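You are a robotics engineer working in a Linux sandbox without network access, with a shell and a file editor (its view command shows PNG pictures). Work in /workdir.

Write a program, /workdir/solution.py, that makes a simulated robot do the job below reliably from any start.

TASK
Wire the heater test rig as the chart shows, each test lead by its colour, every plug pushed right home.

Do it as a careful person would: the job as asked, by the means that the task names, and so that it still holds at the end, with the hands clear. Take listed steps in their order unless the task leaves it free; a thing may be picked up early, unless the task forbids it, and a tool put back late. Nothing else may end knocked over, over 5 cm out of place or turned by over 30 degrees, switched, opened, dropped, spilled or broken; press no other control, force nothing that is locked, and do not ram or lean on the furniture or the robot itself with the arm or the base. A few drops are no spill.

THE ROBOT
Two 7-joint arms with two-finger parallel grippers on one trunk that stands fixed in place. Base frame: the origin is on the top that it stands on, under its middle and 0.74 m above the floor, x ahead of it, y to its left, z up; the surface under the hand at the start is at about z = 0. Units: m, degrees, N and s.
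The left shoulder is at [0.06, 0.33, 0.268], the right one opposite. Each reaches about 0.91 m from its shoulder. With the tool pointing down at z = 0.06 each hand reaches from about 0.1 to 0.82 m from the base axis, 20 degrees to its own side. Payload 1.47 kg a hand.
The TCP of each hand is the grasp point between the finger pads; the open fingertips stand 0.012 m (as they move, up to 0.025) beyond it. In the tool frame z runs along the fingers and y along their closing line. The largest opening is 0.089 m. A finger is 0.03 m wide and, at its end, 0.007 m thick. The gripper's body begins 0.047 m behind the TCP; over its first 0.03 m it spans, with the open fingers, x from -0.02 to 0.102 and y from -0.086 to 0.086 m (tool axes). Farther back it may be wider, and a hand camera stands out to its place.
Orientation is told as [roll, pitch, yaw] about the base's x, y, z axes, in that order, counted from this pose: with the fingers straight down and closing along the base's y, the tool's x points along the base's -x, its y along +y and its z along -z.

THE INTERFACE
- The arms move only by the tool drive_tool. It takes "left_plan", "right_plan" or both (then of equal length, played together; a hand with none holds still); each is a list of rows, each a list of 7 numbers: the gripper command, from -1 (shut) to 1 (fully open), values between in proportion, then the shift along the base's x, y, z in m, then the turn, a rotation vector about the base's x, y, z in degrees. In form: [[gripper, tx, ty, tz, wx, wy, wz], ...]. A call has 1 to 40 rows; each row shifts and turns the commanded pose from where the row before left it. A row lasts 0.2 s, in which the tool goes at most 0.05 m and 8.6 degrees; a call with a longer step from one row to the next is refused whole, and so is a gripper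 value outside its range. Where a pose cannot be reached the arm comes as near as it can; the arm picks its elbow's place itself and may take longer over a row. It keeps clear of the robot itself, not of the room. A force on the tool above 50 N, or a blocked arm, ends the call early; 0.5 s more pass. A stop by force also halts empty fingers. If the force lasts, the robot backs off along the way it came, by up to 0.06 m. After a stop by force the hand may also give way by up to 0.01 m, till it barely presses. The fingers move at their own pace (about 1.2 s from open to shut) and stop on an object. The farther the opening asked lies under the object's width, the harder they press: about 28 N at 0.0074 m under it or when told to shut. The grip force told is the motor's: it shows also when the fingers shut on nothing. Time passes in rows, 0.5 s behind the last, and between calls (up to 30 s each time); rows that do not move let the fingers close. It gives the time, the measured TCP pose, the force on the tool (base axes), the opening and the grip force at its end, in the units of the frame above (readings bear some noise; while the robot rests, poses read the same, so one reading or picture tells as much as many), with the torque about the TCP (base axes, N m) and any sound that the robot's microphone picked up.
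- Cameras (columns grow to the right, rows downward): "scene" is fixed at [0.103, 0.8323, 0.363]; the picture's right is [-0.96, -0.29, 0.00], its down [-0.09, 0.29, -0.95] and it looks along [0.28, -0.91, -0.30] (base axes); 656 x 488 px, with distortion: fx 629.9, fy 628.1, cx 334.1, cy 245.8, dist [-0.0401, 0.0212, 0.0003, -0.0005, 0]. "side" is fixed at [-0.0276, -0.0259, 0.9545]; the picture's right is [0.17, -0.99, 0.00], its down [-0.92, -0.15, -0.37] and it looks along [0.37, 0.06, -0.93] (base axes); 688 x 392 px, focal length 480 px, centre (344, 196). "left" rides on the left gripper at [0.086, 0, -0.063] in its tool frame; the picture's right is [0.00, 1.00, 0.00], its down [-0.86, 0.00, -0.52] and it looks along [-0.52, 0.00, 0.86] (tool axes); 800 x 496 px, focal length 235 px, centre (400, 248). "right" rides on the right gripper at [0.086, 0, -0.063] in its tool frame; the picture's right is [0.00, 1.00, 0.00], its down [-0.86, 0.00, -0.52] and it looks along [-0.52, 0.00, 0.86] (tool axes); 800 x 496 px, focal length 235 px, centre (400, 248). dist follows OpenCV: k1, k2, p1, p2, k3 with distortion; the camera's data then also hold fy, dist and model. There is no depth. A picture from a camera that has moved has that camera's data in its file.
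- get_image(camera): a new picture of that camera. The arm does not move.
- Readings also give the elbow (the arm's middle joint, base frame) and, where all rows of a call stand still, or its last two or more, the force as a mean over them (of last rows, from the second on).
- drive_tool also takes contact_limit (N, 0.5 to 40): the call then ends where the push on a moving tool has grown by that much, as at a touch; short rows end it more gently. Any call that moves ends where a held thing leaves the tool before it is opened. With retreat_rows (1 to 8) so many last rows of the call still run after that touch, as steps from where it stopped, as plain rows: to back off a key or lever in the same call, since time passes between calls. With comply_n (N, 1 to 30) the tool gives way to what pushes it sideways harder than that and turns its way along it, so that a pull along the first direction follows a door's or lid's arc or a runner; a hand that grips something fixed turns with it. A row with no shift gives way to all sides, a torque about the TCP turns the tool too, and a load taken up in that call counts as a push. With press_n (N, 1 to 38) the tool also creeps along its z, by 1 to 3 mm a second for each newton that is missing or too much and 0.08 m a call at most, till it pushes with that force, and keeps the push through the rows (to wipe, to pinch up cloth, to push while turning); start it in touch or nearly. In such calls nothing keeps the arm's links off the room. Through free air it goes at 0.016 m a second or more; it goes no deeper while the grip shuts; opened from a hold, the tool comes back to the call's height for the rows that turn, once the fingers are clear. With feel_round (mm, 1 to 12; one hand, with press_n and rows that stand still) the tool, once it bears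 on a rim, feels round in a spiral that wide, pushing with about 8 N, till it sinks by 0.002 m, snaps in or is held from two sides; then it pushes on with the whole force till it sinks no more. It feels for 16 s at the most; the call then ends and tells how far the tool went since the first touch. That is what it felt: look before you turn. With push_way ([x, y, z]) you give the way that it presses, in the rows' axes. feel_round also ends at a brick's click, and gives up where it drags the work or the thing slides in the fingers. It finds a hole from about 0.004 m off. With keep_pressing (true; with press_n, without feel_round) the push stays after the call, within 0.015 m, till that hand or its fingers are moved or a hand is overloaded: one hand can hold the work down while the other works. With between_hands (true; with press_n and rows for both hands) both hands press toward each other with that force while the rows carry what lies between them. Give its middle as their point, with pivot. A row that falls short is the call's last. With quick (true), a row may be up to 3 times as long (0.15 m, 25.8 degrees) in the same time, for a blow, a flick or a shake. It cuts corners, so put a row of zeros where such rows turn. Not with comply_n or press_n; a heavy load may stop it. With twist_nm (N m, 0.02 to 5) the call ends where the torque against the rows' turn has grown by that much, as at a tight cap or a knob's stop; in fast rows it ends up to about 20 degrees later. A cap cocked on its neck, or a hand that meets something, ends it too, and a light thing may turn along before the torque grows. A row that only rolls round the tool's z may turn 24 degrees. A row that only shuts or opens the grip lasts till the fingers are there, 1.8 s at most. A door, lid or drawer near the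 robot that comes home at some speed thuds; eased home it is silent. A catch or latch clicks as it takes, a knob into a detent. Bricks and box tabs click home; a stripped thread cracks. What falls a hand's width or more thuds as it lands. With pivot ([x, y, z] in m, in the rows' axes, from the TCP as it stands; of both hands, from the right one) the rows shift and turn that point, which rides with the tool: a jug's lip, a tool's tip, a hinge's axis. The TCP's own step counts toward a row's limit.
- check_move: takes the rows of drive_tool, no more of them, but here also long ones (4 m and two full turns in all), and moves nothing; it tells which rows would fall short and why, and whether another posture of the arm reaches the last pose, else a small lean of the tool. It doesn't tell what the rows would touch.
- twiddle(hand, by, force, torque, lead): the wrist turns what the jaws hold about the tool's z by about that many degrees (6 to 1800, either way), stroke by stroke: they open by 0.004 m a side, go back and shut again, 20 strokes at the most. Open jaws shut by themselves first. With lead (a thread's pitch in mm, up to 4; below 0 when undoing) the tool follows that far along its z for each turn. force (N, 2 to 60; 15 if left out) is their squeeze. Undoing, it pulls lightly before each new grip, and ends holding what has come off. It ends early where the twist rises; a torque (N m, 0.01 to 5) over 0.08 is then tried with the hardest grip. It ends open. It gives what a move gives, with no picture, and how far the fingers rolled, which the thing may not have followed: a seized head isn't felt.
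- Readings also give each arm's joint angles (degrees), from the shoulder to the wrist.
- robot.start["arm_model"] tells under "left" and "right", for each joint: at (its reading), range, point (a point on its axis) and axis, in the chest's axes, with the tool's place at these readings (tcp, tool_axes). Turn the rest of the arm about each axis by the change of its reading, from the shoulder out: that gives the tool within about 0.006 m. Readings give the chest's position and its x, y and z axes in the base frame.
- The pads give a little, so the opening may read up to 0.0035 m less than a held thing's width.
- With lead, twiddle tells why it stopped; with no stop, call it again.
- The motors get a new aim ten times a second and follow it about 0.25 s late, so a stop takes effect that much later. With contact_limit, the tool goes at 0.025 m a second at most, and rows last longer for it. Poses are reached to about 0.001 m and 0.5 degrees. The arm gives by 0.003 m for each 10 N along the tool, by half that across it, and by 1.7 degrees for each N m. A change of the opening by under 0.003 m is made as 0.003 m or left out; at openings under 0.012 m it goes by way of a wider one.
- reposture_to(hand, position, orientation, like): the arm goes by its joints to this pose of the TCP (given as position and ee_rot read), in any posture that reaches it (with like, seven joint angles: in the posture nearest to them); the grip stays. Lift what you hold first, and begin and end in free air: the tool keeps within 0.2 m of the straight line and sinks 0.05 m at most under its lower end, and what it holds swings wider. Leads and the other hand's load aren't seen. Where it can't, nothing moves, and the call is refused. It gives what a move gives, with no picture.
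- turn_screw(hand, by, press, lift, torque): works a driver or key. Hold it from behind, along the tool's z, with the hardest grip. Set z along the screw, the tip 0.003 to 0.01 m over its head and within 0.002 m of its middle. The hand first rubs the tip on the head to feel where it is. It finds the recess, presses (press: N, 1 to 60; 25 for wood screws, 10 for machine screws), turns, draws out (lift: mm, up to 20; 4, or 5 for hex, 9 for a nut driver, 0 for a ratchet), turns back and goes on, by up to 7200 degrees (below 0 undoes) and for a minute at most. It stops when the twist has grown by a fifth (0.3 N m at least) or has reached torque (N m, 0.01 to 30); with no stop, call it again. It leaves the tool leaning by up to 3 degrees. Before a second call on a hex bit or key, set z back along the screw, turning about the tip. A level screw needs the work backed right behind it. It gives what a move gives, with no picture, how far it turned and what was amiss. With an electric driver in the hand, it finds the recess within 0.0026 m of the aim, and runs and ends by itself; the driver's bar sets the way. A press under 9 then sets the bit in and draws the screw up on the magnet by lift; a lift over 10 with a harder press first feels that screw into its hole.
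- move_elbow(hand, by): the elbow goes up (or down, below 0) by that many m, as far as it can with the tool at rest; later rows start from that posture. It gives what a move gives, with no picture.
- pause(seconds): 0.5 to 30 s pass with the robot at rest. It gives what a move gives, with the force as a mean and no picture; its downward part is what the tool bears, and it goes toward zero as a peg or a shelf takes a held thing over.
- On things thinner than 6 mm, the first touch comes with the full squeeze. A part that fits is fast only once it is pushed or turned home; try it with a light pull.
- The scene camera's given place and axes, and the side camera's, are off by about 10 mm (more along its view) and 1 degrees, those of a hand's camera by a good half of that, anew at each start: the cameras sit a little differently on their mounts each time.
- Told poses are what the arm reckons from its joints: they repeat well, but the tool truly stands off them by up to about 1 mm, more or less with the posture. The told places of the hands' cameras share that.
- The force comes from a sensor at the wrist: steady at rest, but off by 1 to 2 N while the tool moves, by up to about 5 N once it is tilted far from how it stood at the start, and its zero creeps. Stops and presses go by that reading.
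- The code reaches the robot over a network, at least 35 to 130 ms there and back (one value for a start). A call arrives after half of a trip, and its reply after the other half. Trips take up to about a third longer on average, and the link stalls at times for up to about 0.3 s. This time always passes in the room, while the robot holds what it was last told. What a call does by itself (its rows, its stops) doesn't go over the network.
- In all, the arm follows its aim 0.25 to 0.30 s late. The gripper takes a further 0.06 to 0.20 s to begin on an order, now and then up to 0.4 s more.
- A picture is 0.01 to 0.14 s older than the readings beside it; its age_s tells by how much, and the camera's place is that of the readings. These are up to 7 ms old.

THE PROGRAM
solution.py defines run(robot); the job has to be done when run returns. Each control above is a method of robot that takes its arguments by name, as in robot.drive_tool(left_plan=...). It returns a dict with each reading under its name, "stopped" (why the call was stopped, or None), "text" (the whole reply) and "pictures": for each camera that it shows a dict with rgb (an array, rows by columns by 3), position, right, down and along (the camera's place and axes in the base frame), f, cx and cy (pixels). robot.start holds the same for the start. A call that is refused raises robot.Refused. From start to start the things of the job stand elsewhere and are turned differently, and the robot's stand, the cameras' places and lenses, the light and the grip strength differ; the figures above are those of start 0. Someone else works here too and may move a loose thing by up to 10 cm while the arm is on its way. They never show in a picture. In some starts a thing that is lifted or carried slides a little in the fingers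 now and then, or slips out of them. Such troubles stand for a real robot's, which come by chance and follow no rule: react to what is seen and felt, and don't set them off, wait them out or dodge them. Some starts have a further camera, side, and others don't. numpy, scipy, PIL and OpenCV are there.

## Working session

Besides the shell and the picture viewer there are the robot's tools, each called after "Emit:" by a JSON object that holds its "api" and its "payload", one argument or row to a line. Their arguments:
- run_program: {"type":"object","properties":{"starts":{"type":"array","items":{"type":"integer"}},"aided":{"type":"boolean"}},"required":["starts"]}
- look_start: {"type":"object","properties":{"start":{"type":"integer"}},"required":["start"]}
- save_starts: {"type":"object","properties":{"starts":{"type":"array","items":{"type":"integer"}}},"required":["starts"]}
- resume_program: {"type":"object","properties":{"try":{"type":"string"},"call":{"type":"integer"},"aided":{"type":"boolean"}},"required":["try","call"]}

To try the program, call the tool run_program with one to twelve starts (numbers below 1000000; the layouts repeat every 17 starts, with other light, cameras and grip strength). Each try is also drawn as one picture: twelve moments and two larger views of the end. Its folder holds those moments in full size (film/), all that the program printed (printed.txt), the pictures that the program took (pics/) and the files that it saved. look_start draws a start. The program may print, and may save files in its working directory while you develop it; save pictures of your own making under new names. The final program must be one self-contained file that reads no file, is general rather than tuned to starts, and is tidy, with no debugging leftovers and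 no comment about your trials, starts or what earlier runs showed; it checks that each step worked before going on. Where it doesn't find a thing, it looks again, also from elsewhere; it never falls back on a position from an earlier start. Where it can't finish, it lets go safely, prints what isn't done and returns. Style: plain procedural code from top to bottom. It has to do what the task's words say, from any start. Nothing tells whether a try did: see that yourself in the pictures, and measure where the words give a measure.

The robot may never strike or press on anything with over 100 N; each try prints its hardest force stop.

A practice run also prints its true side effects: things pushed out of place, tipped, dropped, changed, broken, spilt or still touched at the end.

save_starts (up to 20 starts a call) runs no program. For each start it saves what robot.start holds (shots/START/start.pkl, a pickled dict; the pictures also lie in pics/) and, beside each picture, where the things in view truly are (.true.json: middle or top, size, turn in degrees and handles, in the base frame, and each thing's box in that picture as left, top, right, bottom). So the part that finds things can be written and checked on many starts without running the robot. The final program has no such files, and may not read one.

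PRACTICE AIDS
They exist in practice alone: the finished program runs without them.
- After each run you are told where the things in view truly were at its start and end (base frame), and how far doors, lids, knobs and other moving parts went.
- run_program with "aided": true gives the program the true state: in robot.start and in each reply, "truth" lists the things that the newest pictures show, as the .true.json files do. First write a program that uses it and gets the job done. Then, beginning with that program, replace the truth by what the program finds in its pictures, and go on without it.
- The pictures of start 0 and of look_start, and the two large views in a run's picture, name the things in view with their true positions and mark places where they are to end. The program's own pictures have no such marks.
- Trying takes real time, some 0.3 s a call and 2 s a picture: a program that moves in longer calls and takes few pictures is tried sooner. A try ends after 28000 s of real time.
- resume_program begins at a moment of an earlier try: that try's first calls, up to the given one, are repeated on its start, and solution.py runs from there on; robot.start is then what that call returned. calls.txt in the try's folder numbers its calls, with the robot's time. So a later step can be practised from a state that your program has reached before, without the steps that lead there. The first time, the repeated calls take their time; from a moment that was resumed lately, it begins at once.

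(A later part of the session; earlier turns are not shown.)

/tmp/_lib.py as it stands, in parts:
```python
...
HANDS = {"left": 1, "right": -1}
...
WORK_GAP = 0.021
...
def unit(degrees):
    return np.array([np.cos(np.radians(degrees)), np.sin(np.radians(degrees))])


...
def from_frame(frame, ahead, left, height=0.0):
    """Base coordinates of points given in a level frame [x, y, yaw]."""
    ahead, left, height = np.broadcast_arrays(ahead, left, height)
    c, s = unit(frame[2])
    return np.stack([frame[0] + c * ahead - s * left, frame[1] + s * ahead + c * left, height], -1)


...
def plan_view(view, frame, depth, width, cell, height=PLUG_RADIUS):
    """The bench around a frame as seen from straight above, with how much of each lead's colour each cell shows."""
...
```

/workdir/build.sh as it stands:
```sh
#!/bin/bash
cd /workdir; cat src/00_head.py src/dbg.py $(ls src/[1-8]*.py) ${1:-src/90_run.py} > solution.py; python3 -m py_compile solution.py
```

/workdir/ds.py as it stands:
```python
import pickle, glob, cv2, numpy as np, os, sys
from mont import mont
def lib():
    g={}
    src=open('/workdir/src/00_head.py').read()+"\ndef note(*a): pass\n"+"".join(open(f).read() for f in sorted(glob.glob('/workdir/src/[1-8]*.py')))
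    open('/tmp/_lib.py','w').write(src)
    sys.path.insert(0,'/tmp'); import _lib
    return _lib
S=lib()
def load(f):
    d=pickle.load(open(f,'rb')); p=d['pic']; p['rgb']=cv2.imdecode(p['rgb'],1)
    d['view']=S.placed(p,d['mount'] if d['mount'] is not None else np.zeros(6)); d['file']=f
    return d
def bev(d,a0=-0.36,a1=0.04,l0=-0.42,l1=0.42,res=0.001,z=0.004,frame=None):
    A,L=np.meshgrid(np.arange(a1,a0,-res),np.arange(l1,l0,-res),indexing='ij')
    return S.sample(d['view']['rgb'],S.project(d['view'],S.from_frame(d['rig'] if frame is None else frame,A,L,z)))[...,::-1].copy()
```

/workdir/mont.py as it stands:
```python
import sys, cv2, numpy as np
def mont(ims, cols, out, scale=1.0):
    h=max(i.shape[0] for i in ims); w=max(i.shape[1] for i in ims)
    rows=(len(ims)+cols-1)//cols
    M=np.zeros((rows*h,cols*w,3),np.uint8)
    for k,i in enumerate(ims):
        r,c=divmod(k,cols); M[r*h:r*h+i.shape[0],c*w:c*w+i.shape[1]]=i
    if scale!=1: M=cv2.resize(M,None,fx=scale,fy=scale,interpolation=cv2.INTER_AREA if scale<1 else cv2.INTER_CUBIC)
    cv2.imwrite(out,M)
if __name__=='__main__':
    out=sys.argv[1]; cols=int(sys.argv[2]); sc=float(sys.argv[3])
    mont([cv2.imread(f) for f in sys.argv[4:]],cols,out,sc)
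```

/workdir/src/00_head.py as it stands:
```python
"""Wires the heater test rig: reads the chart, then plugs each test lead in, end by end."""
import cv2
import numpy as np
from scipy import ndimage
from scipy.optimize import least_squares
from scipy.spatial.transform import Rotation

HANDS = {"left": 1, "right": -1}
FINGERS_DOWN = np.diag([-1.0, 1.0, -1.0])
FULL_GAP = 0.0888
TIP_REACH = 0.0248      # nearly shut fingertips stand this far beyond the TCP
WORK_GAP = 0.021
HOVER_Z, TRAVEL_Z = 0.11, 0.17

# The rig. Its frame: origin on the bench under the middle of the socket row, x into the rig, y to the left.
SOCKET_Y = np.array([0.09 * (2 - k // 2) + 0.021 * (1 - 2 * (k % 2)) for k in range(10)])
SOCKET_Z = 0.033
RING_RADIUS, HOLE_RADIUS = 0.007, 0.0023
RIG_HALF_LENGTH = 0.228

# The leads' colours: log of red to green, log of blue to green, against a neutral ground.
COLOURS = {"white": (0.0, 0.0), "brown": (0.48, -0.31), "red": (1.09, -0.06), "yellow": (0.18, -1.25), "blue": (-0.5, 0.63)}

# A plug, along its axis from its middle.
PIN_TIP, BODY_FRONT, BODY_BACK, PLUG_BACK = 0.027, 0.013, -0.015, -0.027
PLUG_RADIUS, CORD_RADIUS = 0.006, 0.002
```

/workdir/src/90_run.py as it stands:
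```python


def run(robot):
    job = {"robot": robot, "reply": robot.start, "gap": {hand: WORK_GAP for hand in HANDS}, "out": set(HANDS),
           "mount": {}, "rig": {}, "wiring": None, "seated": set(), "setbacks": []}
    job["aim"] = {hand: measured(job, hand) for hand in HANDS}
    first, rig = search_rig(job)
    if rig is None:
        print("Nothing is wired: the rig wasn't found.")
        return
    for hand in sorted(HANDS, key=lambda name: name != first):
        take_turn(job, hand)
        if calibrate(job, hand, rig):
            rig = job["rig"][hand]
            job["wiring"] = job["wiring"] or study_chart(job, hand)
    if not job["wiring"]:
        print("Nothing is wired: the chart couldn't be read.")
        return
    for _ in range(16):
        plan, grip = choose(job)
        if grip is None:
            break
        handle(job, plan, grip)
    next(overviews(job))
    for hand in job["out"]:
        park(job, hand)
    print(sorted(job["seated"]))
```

```bash
cd /workdir && grep -B16 "^seated 8" runs/007_start11/log.txt | sed 's/ el \[[^]]*\] q \[[^]]*\]//' | cut -c1-150 | grep -v push; grep -E " 12[0-9]\.[0-9]" runs/007_start11/calls.txt; cat > src/x_ins.py <<'E'

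def run(robot):
    job = {"robot": robot, "reply": robot.start, "gap": {"left": WORK_GAP, "right": 0.0}, "out": set(HANDS), "mount": {}, "rig": {}}
    job["aim"] = {h: np.array([*robot.start[h+"_position"], *robot.start[h+"_ee_rot"][::-1]]) for h in HANDS}
    hand="right"; n=unit(job["aim"][hand][3]); p0=job["aim"][hand].copy()
    def step(d):
        r=robot.drive_tool(right_plan=[[-1,*(d*n).tolist(),0,0,0,0]]+[[-1,0,0,0,0,0,0]]*2)
        t=[x["centre"] for x in robot.get_image(camera=hand)["truth"] if x["name"]=="red banana plug" and x["centre"][0]>0.3]
        print("%.1f"%(1e3*(np.array(r["right_position"][:2])-p0[:2])@n), r["right_position"][2], r["right_ee_rot"][1], r["right_mean force"], r["right_moment"][1], r["right_grasp_force"], t, r.get("heard",""))
        return r
    step(0.007)
    for k in range(22):
        r=step(0.0015)
        if r["right_mean force"][0]<-40: break
    for k in range(5): step(-0.003)
E
./build.sh src/x_ins.py
```

```text
   121.0 r 5 [0.1772, -0.0679, 0.0921] [-0.1, -0.1, -84.6] F [-0.2, 0.2, -0.4] gap 0.0116   
   123.8 r 11 [0.3047, -0.1115, 0.0918] [0.1, 0.3, -2.2] F [-0.5, 0.0, -0.4] gap 0.0116   
   126.5 r 11 [0.3315, -0.1105, 0.0516] [0.1, -0.2, -2.4] F [-0.2, 0.0, -0.2] gap 0.0116 {'contact_limit': 8.0}  
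shot p018_pre.pkl
   129.8 r 6 [0.3396, -0.1113, 0.0516] [0.1, -0.2, -2.4] F [-0.2, 0.2, -0.1] gap 0.0116 {'contact_limit': 4.0}  stopped in row 6 (right hand): the for
   touch 0.0001
   depth 0.0127 off [-0.0001  0.001 ]
   depth 0.0172 off [-0.0001 -0.0009]
shot p019_post.pkl
   136.7 r 1 [0.3566, -0.1119, 0.0512] [-1.3, 4.3, -1.8] F [-0.4, 0.1, -0.1] gap 0.0204   
   137.9 r 3 [0.3758, -0.1118, 0.112] [-0.5, 2.6, -2.4] F [-0.8, -0.6, -1.5] gap 0.0204   
shot p020_seated8.pkl
seated 8 [ 0.9582 -0.0021]
95 121.0 s drive_tool
96 123.8 s drive_tool
97 126.5 s drive_tool
98 127.6 s pause
99 127.7 s get_image
100 129.8 s drive_tool
```

Emit:
{"api": "resume_program", "payload": {
  "try": "007_start11",
  "call": 98,
  "aided": true
}}

```text
start 11: the program ran to its end; ended at 162 s after 56 calls; force stops 1, the hardest at 50 N; side effects: rig red lead b is still touched; picture: runs/008_start11/film.png
truly, at the start (base frame, m): white test lead middle [0.343, 0.036, 0.003]; white banana plug middle [0.346, 0.225, 0.006], turned 22.0 degrees; white banana plug middle [0.339, -0.153, 0.006], turned 121.0 degrees; brown test lead middle [0.299, 0.055, 0.003]; brown banana plug middle [0.299, 0.245, 0.006], turned 140.0 degrees; brown banana plug middle [0.302, -0.134, 0.006], turned 47.0 degrees; blue test lead middle [0.309, 0.156, 0.003]; blue banana plug middle [0.307, 0.345, 0.006], turned 61.0 degrees; blue banana plug middle [0.308, -0.033, 0.006], turned 137.0 degrees; yellow test lead middle [0.254, 0.038, 0.003]; yellow banana plug middle [0.245, 0.226, 0.006], turned 161.0 degrees; yellow banana plug middle [0.265, -0.151, 0.006], turned 28.0 degrees; red test lead middle [0.163, 0.111, 0.003]; red banana plug middle [0.147, 0.299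, 0.006], turned 28.0 degrees; red banana plug middle [0.177, -0.078, 0.006], turned 153.0 degrees; wiring chart middle [0.589, 0.038, 0.133], turned -92.0 degrees
truly, at the end (base frame, m): white test lead middle [0.286, -0.025, 0.006]; white banana plug middle [0.2, 0.144, 0.006], turned -153.0 degrees; white banana plug middle [0.367, -0.195, 0.006], turned 22.0 degrees; brown test lead middle [0.267, 0.049, 0.004]; brown banana plug middle [0.301, 0.233, 0.006], turned 176.0 degrees; brown banana plug middle [0.222, -0.134, 0.006], turned -14.0 degrees; blue test lead middle [0.31, 0.156, 0.003]; blue banana plug middle [0.307, 0.345, 0.006], turned 60.0 degrees; blue banana plug middle [0.308, -0.033, 0.006], turned 141.0 degrees; yellow test lead middle [0.254, 0.038, 0.003]; yellow banana plug middle [0.245, 0.226, 0.006], turned 147.0 degrees; yellow banana plug middle [0.265, -0.151, 0.006], turned 13.0 degrees; red test lead middle [0.231, -0.001, 0.01]; red banana plug middle [0.167, 0.172, 0.006], turned 17.0 degrees; red banana plug middle [0.359, -0.113, 0.031], turned -175.0 degrees; wiring chart middle [0.589, 0.038, 0.133], turned -92.0 degrees
6.9 0.0513 -0.2 [-0.35, 0.01, -0.37] -0.08 27.9 [[0.347, -0.111, 0.031]] 
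7.9 0.0512 -0.1 [-1.93, -0.41, 0.65] -0.03 27.7 [[0.348, -0.112, 0.031]] 
8.1 0.0513 -0.1 [-5.47, -0.75, 2.49] -0.04 27.8 [[0.349, -0.112, 0.031]] 
8.1 0.0514 0.0 [-8.01, -0.55, 3.69] -0.04 27.4 [[0.349, -0.112, 0.031]] 
8.2 0.0514 0.2 [-12.26, -0.67, 6.03] -0.03 28.2 [[0.349, -0.112, 0.031]] 
8.2 0.0515 0.3 [-14.52, -0.74, 7.16] -0.01 28.1 [[0.349, -0.112, 0.031]] 
8.3 0.0514 0.5 [-18.41, -0.93, 8.87] 0.02 27.8 [[0.349, -0.112, 0.031]] 
8.7 0.0502 0.7 [-19.35, 0.9, 6.73] 0.07 27.7 [[0.349, -0.112, 0.03]] 
8.8 0.0501 0.9 [-20.82, -0.16, 6.21] 0.11 27.9 [[0.349, -0.112, 0.03]] 
18.0 0.0506 0.3 [-8.06, 0.8, 0.27] 0.06 27.6 [[0.357, -0.113, 0.031]] 
17.9 0.0506 0.3 [-8.6, 0.31, 1.88] 0.05 27.9 [[0.358, -0.113, 0.031]] 
18.3 0.0507 0.4 [-12.28, 0.25, 4.06] 0.06 27.4 [[0.358, -0.113, 0.031]] 
18.7 0.0507 0.5 [-14.32, 0.14, 5.01] 0.09 27.8 [[0.358, -0.113, 0.031]] 
19.1 0.0507 0.6 [-16.54, -0.11, 6.08] 0.06 27.4 [[0.359, -0.113, 0.031]] 
19.5 0.0505 0.7 [-18.98, -0.4, 7.21] 0.11 27.7 [[0.359, -0.113, 0.031]] 
19.7 0.0504 0.9 [-21.63, 1.12, 8.25] 0.18 27.8 [[0.359, -0.113, 0.031]] 
19.8 0.0504 1.1 [-24.15, 0.97, 9.79] 0.26 28.0 [[0.359, -0.113, 0.031]] 
20.0 0.0503 1.5 [-27.73, 0.62, 12.22] 0.41 27.5 [[0.359, -0.113, 0.031]] 
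20.1 0.0503 1.7 [-29.45, 0.6, 13.41] 0.47 27.9 [[0.359, -0.113, 0.031]] 
20.7 0.05 2.0 [-31.59, 0.17, 14.84] 0.59 28.1 [[0.359, -0.113, 0.031]] 
20.8 0.05 2.1 [-32.19, 0.73, 13.34] 0.57 28.0 [[0.359, -0.113, 0.031]] 
22.8 0.0493 2.0 [-32.32, 2.8, 11.09] 0.51 27.8 [[0.359, -0.113, 0.031]] 
23.0 0.0492 2.1 [-33.24, 1.4, 11.15] 0.51 27.8 [[0.359, -0.113, 0.031]] 
23.1 0.0492 2.1 [-27.43, 1.81, 8.21] 0.6 27.8 [[0.359, -0.113, 0.031]] 
23.1 0.0492 1.9 [-20.78, 2.28, 4.78] 0.67 28.1 [[0.359, -0.113, 0.031]] 
23.1 0.0492 1.6 [-14.9, 2.61, 1.6] 0.61 27.8 [[0.359, -0.113, 0.031]] 
23.0 0.0493 1.3 [-8.6, 0.92, -1.38] 0.5 27.9 [[0.359, -0.113, 0.031]] 
22.8 0.0493 0.8 [-2.77, 1.55, -5.35] 0.37 28.4 [[0.359, -0.113, 0.031]]
```

```bash
cd /workdir && cat > src/x_ins.py <<'E'

def run(robot):
    hand="right"; p0=np.array(robot.start["right_position"]); n=unit(-2.4); m=unit(87.6)
    def show(r,tag=""):
        t=[x["centre"] for x in robot.get_image(camera=hand)["truth"] if x["name"]=="red banana plug" and x["centre"][0]>0.3]
        print(tag,"%.1f"%(1e3*(np.array(r["right_position"][:2])-p0[:2])@n), r["right_position"][1:], r["right_ee_rot"][1], r.get("right_mean force",r["right_wrist_force"]), t, r.get("heard",""))
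        return r
    def step(d,y=0,z=0,g=-1,**k):
        return show(robot.drive_tool(right_plan=[[g,*(d*n+y*m).tolist(),z,0,0,0]]+[[g,0,0,0,0,0,0]]*2,**k))
    step(0.007)
    r=step(0,press_n=10,feel_round=4,push_way=[*n.tolist(),0])
    for k in range(16):
        F=np.array(r.get("right_mean force",r["right_wrist_force"]))
        r=step(0.002,float(F[:2]@m)/3000,float(F[2])/4000+0.0004)
        if r["right_mean force"][0]<-40: break
    for k in range(2): step(-0.008)
E
./build.sh src/x_ins.py
```

```text
(no output)
```

Emit:
{"api": "resume_program", "payload": {
  "try": "007_start11",
  "call": 98,
  "aided": true
}}

```text
start 11: the program ran to its end; ended at 155 s after 40 calls; force stops 0; side effects: rig red lead b is still touched; picture: runs/009_start11/film.png
truly, at the start (base frame, m): white test lead middle [0.343, 0.036, 0.003]; white banana plug middle [0.346, 0.225, 0.006], turned 22.0 degrees; white banana plug middle [0.339, -0.153, 0.006], turned 121.0 degrees; brown test lead middle [0.299, 0.055, 0.003]; brown banana plug middle [0.299, 0.245, 0.006], turned 140.0 degrees; brown banana plug middle [0.302, -0.134, 0.006], turned 47.0 degrees; blue test lead middle [0.309, 0.156, 0.003]; blue banana plug middle [0.307, 0.345, 0.006], turned 61.0 degrees; blue banana plug middle [0.308, -0.033, 0.006], turned 137.0 degrees; yellow test lead middle [0.254, 0.038, 0.003]; yellow banana plug middle [0.245, 0.226, 0.006], turned 161.0 degrees; yellow banana plug middle [0.265, -0.151, 0.006], turned 28.0 degrees; red test lead middle [0.163, 0.111, 0.003]; red banana plug middle [0.147, 0.299, 0.006], turned 28.0 degrees; red banana plug middle [0.177, -0.078, 0.006], turned 153.0 degrees; wiring chart middle [0.589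, 0.038, 0.133], turned -92.0 degrees
truly, at the end (base frame, m): white test lead middle [0.286, -0.025, 0.006]; white banana plug middle [0.2, 0.144, 0.006], turned -153.0 degrees; white banana plug middle [0.367, -0.195, 0.006], turned 22.0 degrees; brown test lead middle [0.267, 0.049, 0.004]; brown banana plug middle [0.301, 0.233, 0.006], turned 176.0 degrees; brown banana plug middle [0.222, -0.134, 0.006], turned -15.0 degrees; blue test lead middle [0.31, 0.156, 0.003]; blue banana plug middle [0.307, 0.345, 0.006], turned 60.0 degrees; blue banana plug middle [0.308, -0.033, 0.006], turned 141.0 degrees; yellow test lead middle [0.254, 0.038, 0.003]; yellow banana plug middle [0.245, 0.226, 0.006], turned 147.0 degrees; yellow banana plug middle [0.265, -0.151, 0.006], turned 13.0 degrees; red test lead middle [0.234, -0.004, 0.011]; red banana plug middle [0.167, 0.169, 0.006], turned 18.0 degrees; red banana plug middle [0.363, -0.113, 0.032], turned 70.0 degrees; wiring chart middle [0.589, 0.038, 0.133], turned -92.0 degrees
 6.9 [-0.1108, 0.0513] -0.2 [-0.35, 0.01, -0.37] [[0.347, -0.111, 0.031]] 
 18.4 [-0.1118, 0.0533] 1.9 [-6.58, -0.18, 1.57] [[0.358, -0.113, 0.033]] 
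 18.5 [-0.1118, 0.0535] 2.1 [-4.43, 0.43, -0.13] [[0.358, -0.113, 0.033]] 
 18.6 [-0.1118, 0.0536] 2.3 [-8.52, 0.36, 2.1] [[0.358, -0.113, 0.033]] 
 18.8 [-0.112, 0.0537] 2.6 [-11.32, 2.47, 1.34] [[0.358, -0.113, 0.033]] 
 18.9 [-0.1119, 0.0537] 2.7 [-15.62, 0.63, 3.79] [[0.358, -0.113, 0.033]] 
 18.9 [-0.1118, 0.0537] 2.8 [-18.16, 1.56, 0.54] [[0.358, -0.113, 0.033]] 
 19.3 [-0.1119, 0.0539] 3.1 [-22.3, 0.99, 2.95] [[0.358, -0.113, 0.033]] 
 19.4 [-0.1119, 0.0539] 3.3 [-23.48, 1.68, 1.31] [[0.358, -0.113, 0.033]] 
 19.6 [-0.1119, 0.0539] 3.6 [-25.88, 2.21, 0.63] [[0.358, -0.113, 0.033]] 
 19.8 [-0.1119, 0.0539] 4.0 [-28.66, 2.63, 0.13] [[0.358, -0.113, 0.033]] 
 25.0 [-0.1121, 0.0533] 3.8 [-20.85, 1.84, -4.77] [[0.363, -0.113, 0.033]] snap
 25.1 [-0.112, 0.0533] 3.8 [-26.58, 0.1, -0.29] [[0.363, -0.113, 0.033]] 
 25.4 [-0.112, 0.0531] 4.2 [-30.06, 1.23, 1.14] [[0.363, -0.113, 0.033]] 
 25.6 [-0.1121, 0.053] 4.3 [-31.38, 1.59, -0.18] [[0.363, -0.113, 0.032]] 
 26.4 [-0.1123, 0.0525] 4.2 [-33.75, 2.03, -1.43] [[0.363, -0.113, 0.032]] 
 26.7 [-0.1123, 0.0525] 3.4 [-38.33, 1.89, 0.72] [[0.363, -0.113, 0.032]] 
 26.8 [-0.1123, 0.0526] 3.2 [-42.93, 1.9, 0.65] [[0.363, -0.113, 0.032]] 
 26.8 [-0.1122, 0.0527] 3.2 [-26.04, 1.3, -5.6] [[0.363, -0.113, 0.032]] 
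 27.1 [-0.1123, 0.053] 3.4 [-7.61, 2.62, -14.35] [[0.363, -0.113, 0.032]]
```

```bash
cd /workdir && python3 - <<'E'
s=open('src/x_ins.py').read()
s=s.replace('r.get("heard",""))','r["right_finger_gap"], r.get("heard",""))')
s=s.replace('''    for k in range(16):
''','''    step(0,g=-0.6); step(-0.026,g=-0.6); step(0); step(0)
    for k in range(14):
''').replace("step(0.002,","step(0.003,").replace("+0.0004","+0.0007")
open('src/x_ins.py','w').write(s)
E
./build.sh src/x_ins.py
```

```text
(no output)
```

Emit:
{"api": "resume_program", "payload": {
  "try": "007_start11",
  "call": 98,
  "aided": true
}}

```text
start 11: the program ran to its end; ended at 154 s after 38 calls; force stops 0; side effects: rig red lead b is still touched; picture: runs/010_start11/film.png
truly, at the start (base frame, m): white test lead middle [0.343, 0.036, 0.003]; white banana plug middle [0.346, 0.225, 0.006], turned 22.0 degrees; white banana plug middle [0.339, -0.153, 0.006], turned 121.0 degrees; brown test lead middle [0.299, 0.055, 0.003]; brown banana plug middle [0.299, 0.245, 0.006], turned 140.0 degrees; brown banana plug middle [0.302, -0.134, 0.006], turned 47.0 degrees; blue test lead middle [0.309, 0.156, 0.003]; blue banana plug middle [0.307, 0.345, 0.006], turned 61.0 degrees; blue banana plug middle [0.308, -0.033, 0.006], turned 137.0 degrees; yellow test lead middle [0.254, 0.038, 0.003]; yellow banana plug middle [0.245, 0.226, 0.006], turned 161.0 degrees; yellow banana plug middle [0.265, -0.151, 0.006], turned 28.0 degrees; red test lead middle [0.163, 0.111, 0.003]; red banana plug middle [0.147, 0.299, 0.006], turned 28.0 degrees; red banana plug middle [0.177, -0.078, 0.006], turned 153.0 degrees; wiring chart middle [0.589, 0.038, 0.133], turned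 -92.0 degrees
truly, at the end (base frame, m): white test lead middle [0.286, -0.025, 0.006]; white banana plug middle [0.2, 0.144, 0.006], turned -153.0 degrees; white banana plug middle [0.367, -0.195, 0.006], turned 22.0 degrees; brown test lead middle [0.267, 0.049, 0.004]; brown banana plug middle [0.301, 0.233, 0.006], turned 176.0 degrees; brown banana plug middle [0.222, -0.134, 0.006], turned -14.0 degrees; blue test lead middle [0.31, 0.156, 0.003]; blue banana plug middle [0.307, 0.345, 0.006], turned 60.0 degrees; blue banana plug middle [0.308, -0.033, 0.006], turned 141.0 degrees; yellow test lead middle [0.254, 0.038, 0.003]; yellow banana plug middle [0.245, 0.226, 0.006], turned 147.0 degrees; yellow banana plug middle [0.265, -0.151, 0.006], turned 13.0 degrees; red test lead middle [0.233, -0.005, 0.011]; red banana plug middle [0.167, 0.167, 0.006], turned 18.0 degrees; red banana plug middle [0.363, -0.113, 0.033], turned 31.0 degrees; wiring chart middle [0.589, 0.038, 0.133], turned -92.0 degrees
 6.9 [-0.1108, 0.0513] -0.2 [-0.35, 0.01, -0.37] [[0.347, -0.111, 0.031]] 0.0116 
 18.4 [-0.1118, 0.0533] 1.9 [-6.58, -0.18, 1.57] [[0.358, -0.113, 0.033]] 0.0116 
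 18.4 [-0.1118, 0.0533] 1.9 [-0.56, 0.17, -0.26] [[0.358, -0.113, 0.033]] 0.0175 
 -7.4 [-0.111, 0.0534] 1.9 [-0.38, -0.03, 0.03] [[0.358, -0.113, 0.033]] 0.0175 
 -7.2 [-0.1109, 0.0534] 1.9 [0.22, 0.0, 0.0] [[0.358, -0.113, 0.033]] 0.0072 
 -7.2 [-0.1109, 0.0534] 1.9 [0.4, 0.01, 0.0] [[0.358, -0.113, 0.033]] 0.0072 
 -7.1 [-0.111, 0.0537] 2.2 [-5.55, 0.3, 0.94] [[0.358, -0.113, 0.033]] 0.0072 
 -7.0 [-0.1112, 0.0539] 2.5 [-9.17, 0.77, 0.99] [[0.358, -0.113, 0.033]] 0.0072 
 -6.1 [-0.1117, 0.0532] 2.9 [-13.69, 1.67, 1.15] [[0.359, -0.113, 0.033]] 0.0072 
 -3.9 [-0.1118, 0.0527] 3.2 [-15.47, 2.0, -0.53] [[0.361, -0.113, 0.032]] 0.0072 
 -1.6 [-0.1114, 0.0531] 3.2 [-15.69, 0.97, -1.42] [[0.363, -0.113, 0.033]] 0.0072 snap
 -1.2 [-0.1116, 0.0529] 3.4 [-19.72, 2.4, -0.51] [[0.363, -0.113, 0.032]] 0.0072 
 -1.0 [-0.1112, 0.0523] 3.9 [-24.74, 1.65, -0.09] [[0.363, -0.113, 0.032]] 0.0072 
 0.7 [-0.1111, 0.0523] 4.2 [-27.65, 2.82, 0.15] [[0.363, -0.113, 0.032]] 0.0072 
 1.0 [-0.111, 0.0524] 4.5 [-31.0, 1.27, 0.26] [[0.363, -0.113, 0.032]] 0.0075 
 1.2 [-0.111, 0.0524] 4.9 [-36.31, 3.2, 0.48] [[0.363, -0.113, 0.032]] 0.0075 
 1.4 [-0.111, 0.0527] 5.2 [-42.41, 0.87, 4.24] [[0.363, -0.113, 0.032]] 0.0075 
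 1.1 [-0.1111, 0.0526] 4.4 [-26.35, 2.26, -4.94] [[0.363, -0.113, 0.032]] 0.0075 
 0.5 [-0.111, 0.0534] 3.5 [-10.77, 1.08, -10.99] [[0.363, -0.113, 0.033]] 0.0075
```

```bash
cd /workdir && cat > vl.py <<'E'
from ds import *
PAL={"white":(255,255,255),"brown":(0,200,0),"red":(0,0,255),"yellow":(0,255,255),"blue":(255,60,0),"unseen":(60,0,60)}
def show(plan,th=0.45):
    im=plan['image'][...,::-1].copy(); m=np.zeros_like(im)
    for n,l in plan['layers'].items(): m[l>th]=PAL[n]
    return [im[::-1,::-1],m[::-1,::-1]]
if __name__=='__main__':
    ims=[]
    for f in sys.argv[1:]:
        d=load(glob.glob('runs/'+f+'*')[0]); p=d['pose']
        if 'close' in d['file']: plan=S.plan_view(d['view'],[*(p[:2]-0.03*S.unit(p[3])),p[3]],0.18,0.13,0.0006)
        else: plan=S.plan_view(d['view'],[*S.from_frame(d['rig'],-0.11,0.05)[:2],d['rig'][2]+90],0.30,0.217,0.001)
        ims+=show(plan)
    mont(ims,8,'v/a.png')
E
python3 vl.py 007_start3/p064 007_start3/p065 007_start3/p041 007_start3/p020 007_start0/p045 007_start0/p047 007_start11/p069 007_start8/p018
```

```text
(no output)
```

View /workdir/v/a.png

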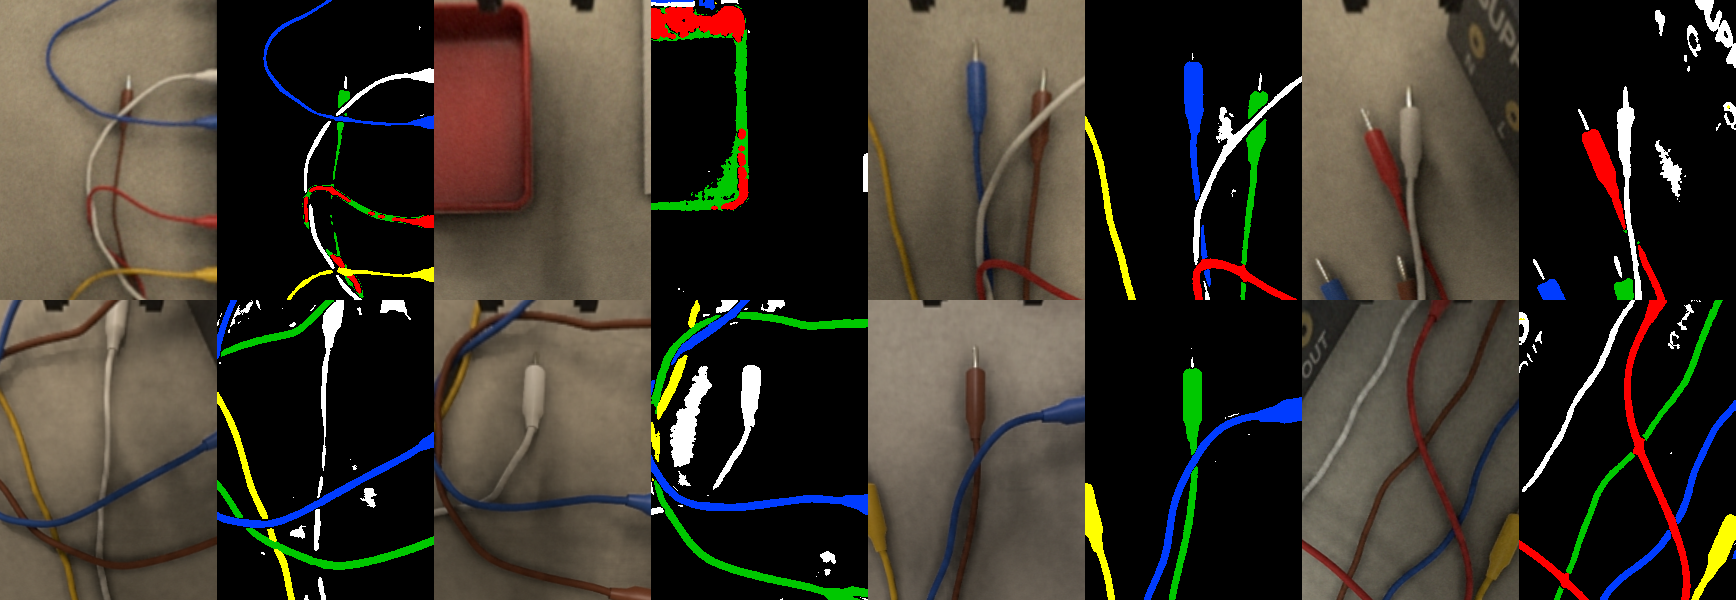

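```bash
cd /workdir && ls && wc -l src/* && cat build.sh && cat src/00_head.py src/dbg.py src/10_motion.py
```

```text
__pycache__
ba0.py
build.sh
devlib.py
ds.py
lg.sh
mont.py
ov.py
pics
runs
shots
solution.py
src
start0
t_col.py
t_plan.py
t_plug.py
t_rig.py
v
vl.py
vz.py
   26 src/00_head.py
  156 src/10_motion.py
  131 src/20_see.py
   30 src/25_chart.py
   81 src/30_plugs.py
   96 src/40_survey.py
  187 src/50_plan.py
  165 src/60_work.py
   27 src/90_run.py
   32 src/dbg.py
   27 src/x_data.py
   17 src/x_ins.py
  975 total
#!/bin/bash
cd /workdir; cat src/00_head.py src/dbg.py $(ls src/[1-8]*.py) ${1:-src/90_run.py} > solution.py; python3 -m py_compile solution.py
"""Wires the heater test rig: reads the chart, then plugs each test lead in, end by end."""
import cv2
import numpy as np
from scipy import ndimage
from scipy.optimize import least_squares
from scipy.spatial.transform import Rotation

HANDS = {"left": 1, "right": -1}
FINGERS_DOWN = np.diag([-1.0, 1.0, -1.0])
FULL_GAP = 0.0888
TIP_REACH = 0.0248      # nearly shut fingertips stand this far beyond the TCP
WORK_GAP = 0.021
HOVER_Z, TRAVEL_Z = 0.11, 0.17

# The rig. Its frame: origin on the bench under the middle of the socket row, x into the rig, y to the left.
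SOCKET_Y = np.array([0.09 * (2 - k // 2) + 0.021 * (1 - 2 * (k % 2)) for k in range(10)])
SOCKET_Z = 0.033
RING_RADIUS, HOLE_RADIUS = 0.007, 0.0023
RIG_HALF_LENGTH = 0.228

# The leads' colours: log of red to green, log of blue to green, against a neutral ground.
COLOURS = {"white": (0.0, 0.0), "brown": (0.48, -0.31), "red": (1.09, -0.06), "yellow": (0.18, -1.25), "blue": (-0.5, 0.63)}

# A plug, along its axis from its middle.
PIN_TIP, BODY_FRONT, BODY_BACK, PLUG_BACK = 0.027, 0.013, -0.015, -0.027
PLUG_RADIUS, CORD_RADIUS = 0.006, 0.002


LOG = open("log.txt", "w")
np.set_printoptions(suppress=True, linewidth=200)


def note(*words):
    print(*words, file=LOG, flush=True)


def trace(job, hand, rows, options):
    r = job["reply"]
    note("  ", r["time_s"], hand[0], len(rows), r[hand + "_position"], r[hand + "_ee_rot"], "F", r[hand + "_wrist_force"], "gap", r[hand + "_finger_gap"],
          "el", np.round(r[hand + "_elbow"], 2).tolist(), "q", np.round(r[hand + "_joint angles"]).astype(int).tolist(), options or "", r.get("heard", ""), (r["stopped"] or "")[:110])


SHOTS = []


def keep(job, hand, picture, tag):
    import pickle
    name = "p%03d_%s.pkl" % (len(SHOTS), tag)
    SHOTS.append(name)
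    small = dict(picture, rgb=cv2.imencode(".png", picture["rgb"])[1])
    pickle.dump({"pic": small, "hand": hand, "mount": job["mount"].get(hand), "rig": job["rig"].get(hand), "pose": measured(job, hand),
                 "gap": job["reply"][hand + "_finger_gap"], "truth": job.get("truth")}, open(name, "wb"))
    note("shot", name)


def tell(word, g):
    note(word, g["colour"], g["socket"], g["hand"], "direct" if g["direct"] else "relay", "cost %.2f along %.3f roll %d mess %.2f" % (g["cost"], g["along"], g["pose"][5], g["mess"]),
         np.round(g["place"], 4), round(g["pose"][3]))


# ---------------------------------------------------------------- moving the arms
# A pose is [x, y, z, yaw, pitch, roll]. Its yaw is counted on through whole turns,
# so that it also tells how far the wrist is wound.

def unit(degrees):
    return np.array([np.cos(np.radians(degrees)), np.sin(np.radians(degrees))])


def bearing(vector):
    return np.degrees(np.arctan2(vector[1], vector[0]))


def wrap(degrees):
    return (degrees + 180.0) % 360.0 - 180.0


def axes_of(pose):
    return Rotation.from_euler("ZYX", pose[3:], degrees=True).as_matrix() @ FINGERS_DOWN


def shoulder(job, hand):
    return np.array(job["robot"].start["arm_model"][hand]["point"][0][:2])


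def winding(job, hand, xy, yaw):
    """How far the wrist is wound: 180 is the middle of its range, 0 and 360 are its ends."""
    return yaw - bearing(np.asarray(xy[:2]) - shoulder(job, hand))


def measured(job, hand):
    reply = job["reply"]
    position = reply[hand + "_position"]
    roll, pitch, yaw = reply[hand + "_ee_rot"]
    sense = np.sign(job["robot"].start["arm_model"][hand]["axis"][6][2])
    wound = 180.0 + sense * reply[hand + "_joint angles"][6]
    yaw += 360.0 * round((wound - winding(job, hand, position, yaw)) / 360.0)
    return np.array([*position, yaw, pitch, roll])


def wound_yaw(job, hand, xy, yaw):
    """That yaw with as many whole turns as keep the wrist within its range."""
    usual = 180.0 - 20.0 * HANDS[hand]
    return yaw + 360.0 * round((usual - winding(job, hand, xy, yaw)) / 360.0)


def rows_through(start, poses, gap, step, turn):
    grip = float(np.clip(2.0 * gap / FULL_GAP - 1.0, -1.0, 1.0))
    rows = []
    for goal in poses:
        change = np.asarray(goal, float) - start
        count = int(max(1, np.ceil(np.linalg.norm(change[:3]) / step), np.ceil(np.linalg.norm(change[3:]) / turn)))
        for k in range(count):
            before, after = start + change * k / count, start + change * (k + 1) / count
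            spin = Rotation.from_matrix(axes_of(after) @ axes_of(before).T).as_rotvec(degrees=True)
            rows.append([grip, *(change[:3] / count).tolist(), *spin.tolist()])
        start = start + change
    return rows


def drive(job, hand, rows, **options):
    job["reply"] = job["robot"].drive_tool(**{hand + "_plan": rows}, **options)
    trace(job, hand, rows, options)
    return job["reply"]


def move(job, hand, poses, gap=None, step=0.04, **options):
    """Goes through the poses along straight lines. Tells whether the hand got there."""
    if gap is not None:
        job["gap"][hand] = gap
    rows = rows_through(job["aim"][hand], poses, job["gap"][hand], step, 7.5)
    stopped = None
    for first in range(0, len(rows), 40):
        stopped = drive(job, hand, rows[first:first + 40], **options)["stopped"]
        if stopped:
            break
    goal, now = np.array(poses[-1], float), measured(job, hand)
    miss = max(np.linalg.norm(now[:3] - goal[:3]) / 0.001, np.abs(now[3:] - goal[3:]).max() / 0.7)
    job["aim"][hand] = goal if miss < 1.0 and not stopped else now
    return miss < 4.0 and not stopped


def set_fingers(job, hand, gap):
    """Opens or shuts the fingers where the hand stands, and gives the opening that they came to."""
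    move(job, hand, [job["aim"][hand]], gap)
    return job["reply"][hand + "_finger_gap"]


def at_height(pose, height):
    return np.array([*pose[:2], height, *pose[3:]])


def arm_at(model, angles):
    """The tool's place and axes and the elbow's place, in the chest's axes, at these joint angles."""
    turns = Rotation.from_rotvec(np.array(model["axis"]) * np.radians(angles - np.array(model["at"]))[:, None])
    spin, shift, elbow = np.eye(3), np.zeros(3), None
    for joint, (turn, point) in enumerate(zip(turns.as_matrix(), np.array(model["point"]))):
        if joint == 3:
            elbow = spin @ point + shift
        shift = shift + spin @ (point - turn @ point)
        spin = spin @ turn
    return spin @ model["tcp"] + shift, spin @ np.array(model["tool_axes"]).T, elbow


def posture(job, hand, pose):
    """Joint angles for a pose with the elbow up and tucked in, away from whatever stands beside the robot."""
    model = job["robot"].start["arm_model"][hand]
    goal, axes = pose[:3] - np.array(job["reply"]["chest position"]), axes_of(pose)
    low, high = np.array(model["range"]).T + [[7.0], [-7.0]]

    def misses(angles):
        tcp, tool, elbow = arm_at(model, angles)
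        outward = HANDS[hand] * (elbow[1] - model["point"][0][1])
        return np.r_[tcp - goal, 0.3 * Rotation.from_matrix(tool @ axes.T).as_rotvec(),
                     0.03 * max(0.0, outward + 0.05), 1e-5 * angles[[2, 4]]]

    swing = model["axis"][0][2] * bearing(pose[:2] - shoulder(job, hand))
    wrist = np.sign(model["axis"][6][2]) * (winding(job, hand, pose, pose[3]) - 180.0)
    guess = np.clip([swing, 0.0, 0.0, 115.0, 0.0, 70.0, wrist], low + 1.0, high - 1.0)
    return least_squares(misses, guess, bounds=(low, high), max_nfev=40).x


def travel(job, hand, pose):
    """Takes the empty hand through free air to a pose, in a good posture. Tells whether it got there."""
    pose = np.array(pose, float)
    if job["aim"][hand][2] < TRAVEL_Z - 0.005:
        move(job, hand, [at_height(job["aim"][hand], TRAVEL_Z)])
    over = at_height(pose, max(pose[2], TRAVEL_Z))
    try:
        job["reply"] = job["robot"].reposture_to(hand=hand, position=over[:3].tolist(), like=posture(job, hand, over).tolist(),
                                                 orientation=[float(wrap(a)) for a in over[:2:-1]])
        trace(job, hand, [], "reposture")
    except job["robot"].Refused as refusal:
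        note("refused", refusal)
        return False
    job["aim"][hand] = measured(job, hand)
    if np.abs(job["aim"][hand] - over)[3] > 30.0:
        return False
    return move(job, hand, [pose])


def park(job, hand):
    """Takes the hand high up in front of its own shoulder, out of the other's way."""
    for ahead, height in ((0.30, 0.56), (0.34, 0.48), (0.38, 0.40)):
        xy = shoulder(job, hand) + [ahead, 0.0]
        if travel(job, hand, [*xy, height, wound_yaw(job, hand, xy, 45.0 * HANDS[hand]), 0.0, 0.0]):
            return


def take_turn(job, hand):
    """Clears the bench of the other arm, so that this one can work."""
    for other in HANDS:
        if other != hand and other in job["out"]:
            park(job, other)
    job["out"] = {hand}
```

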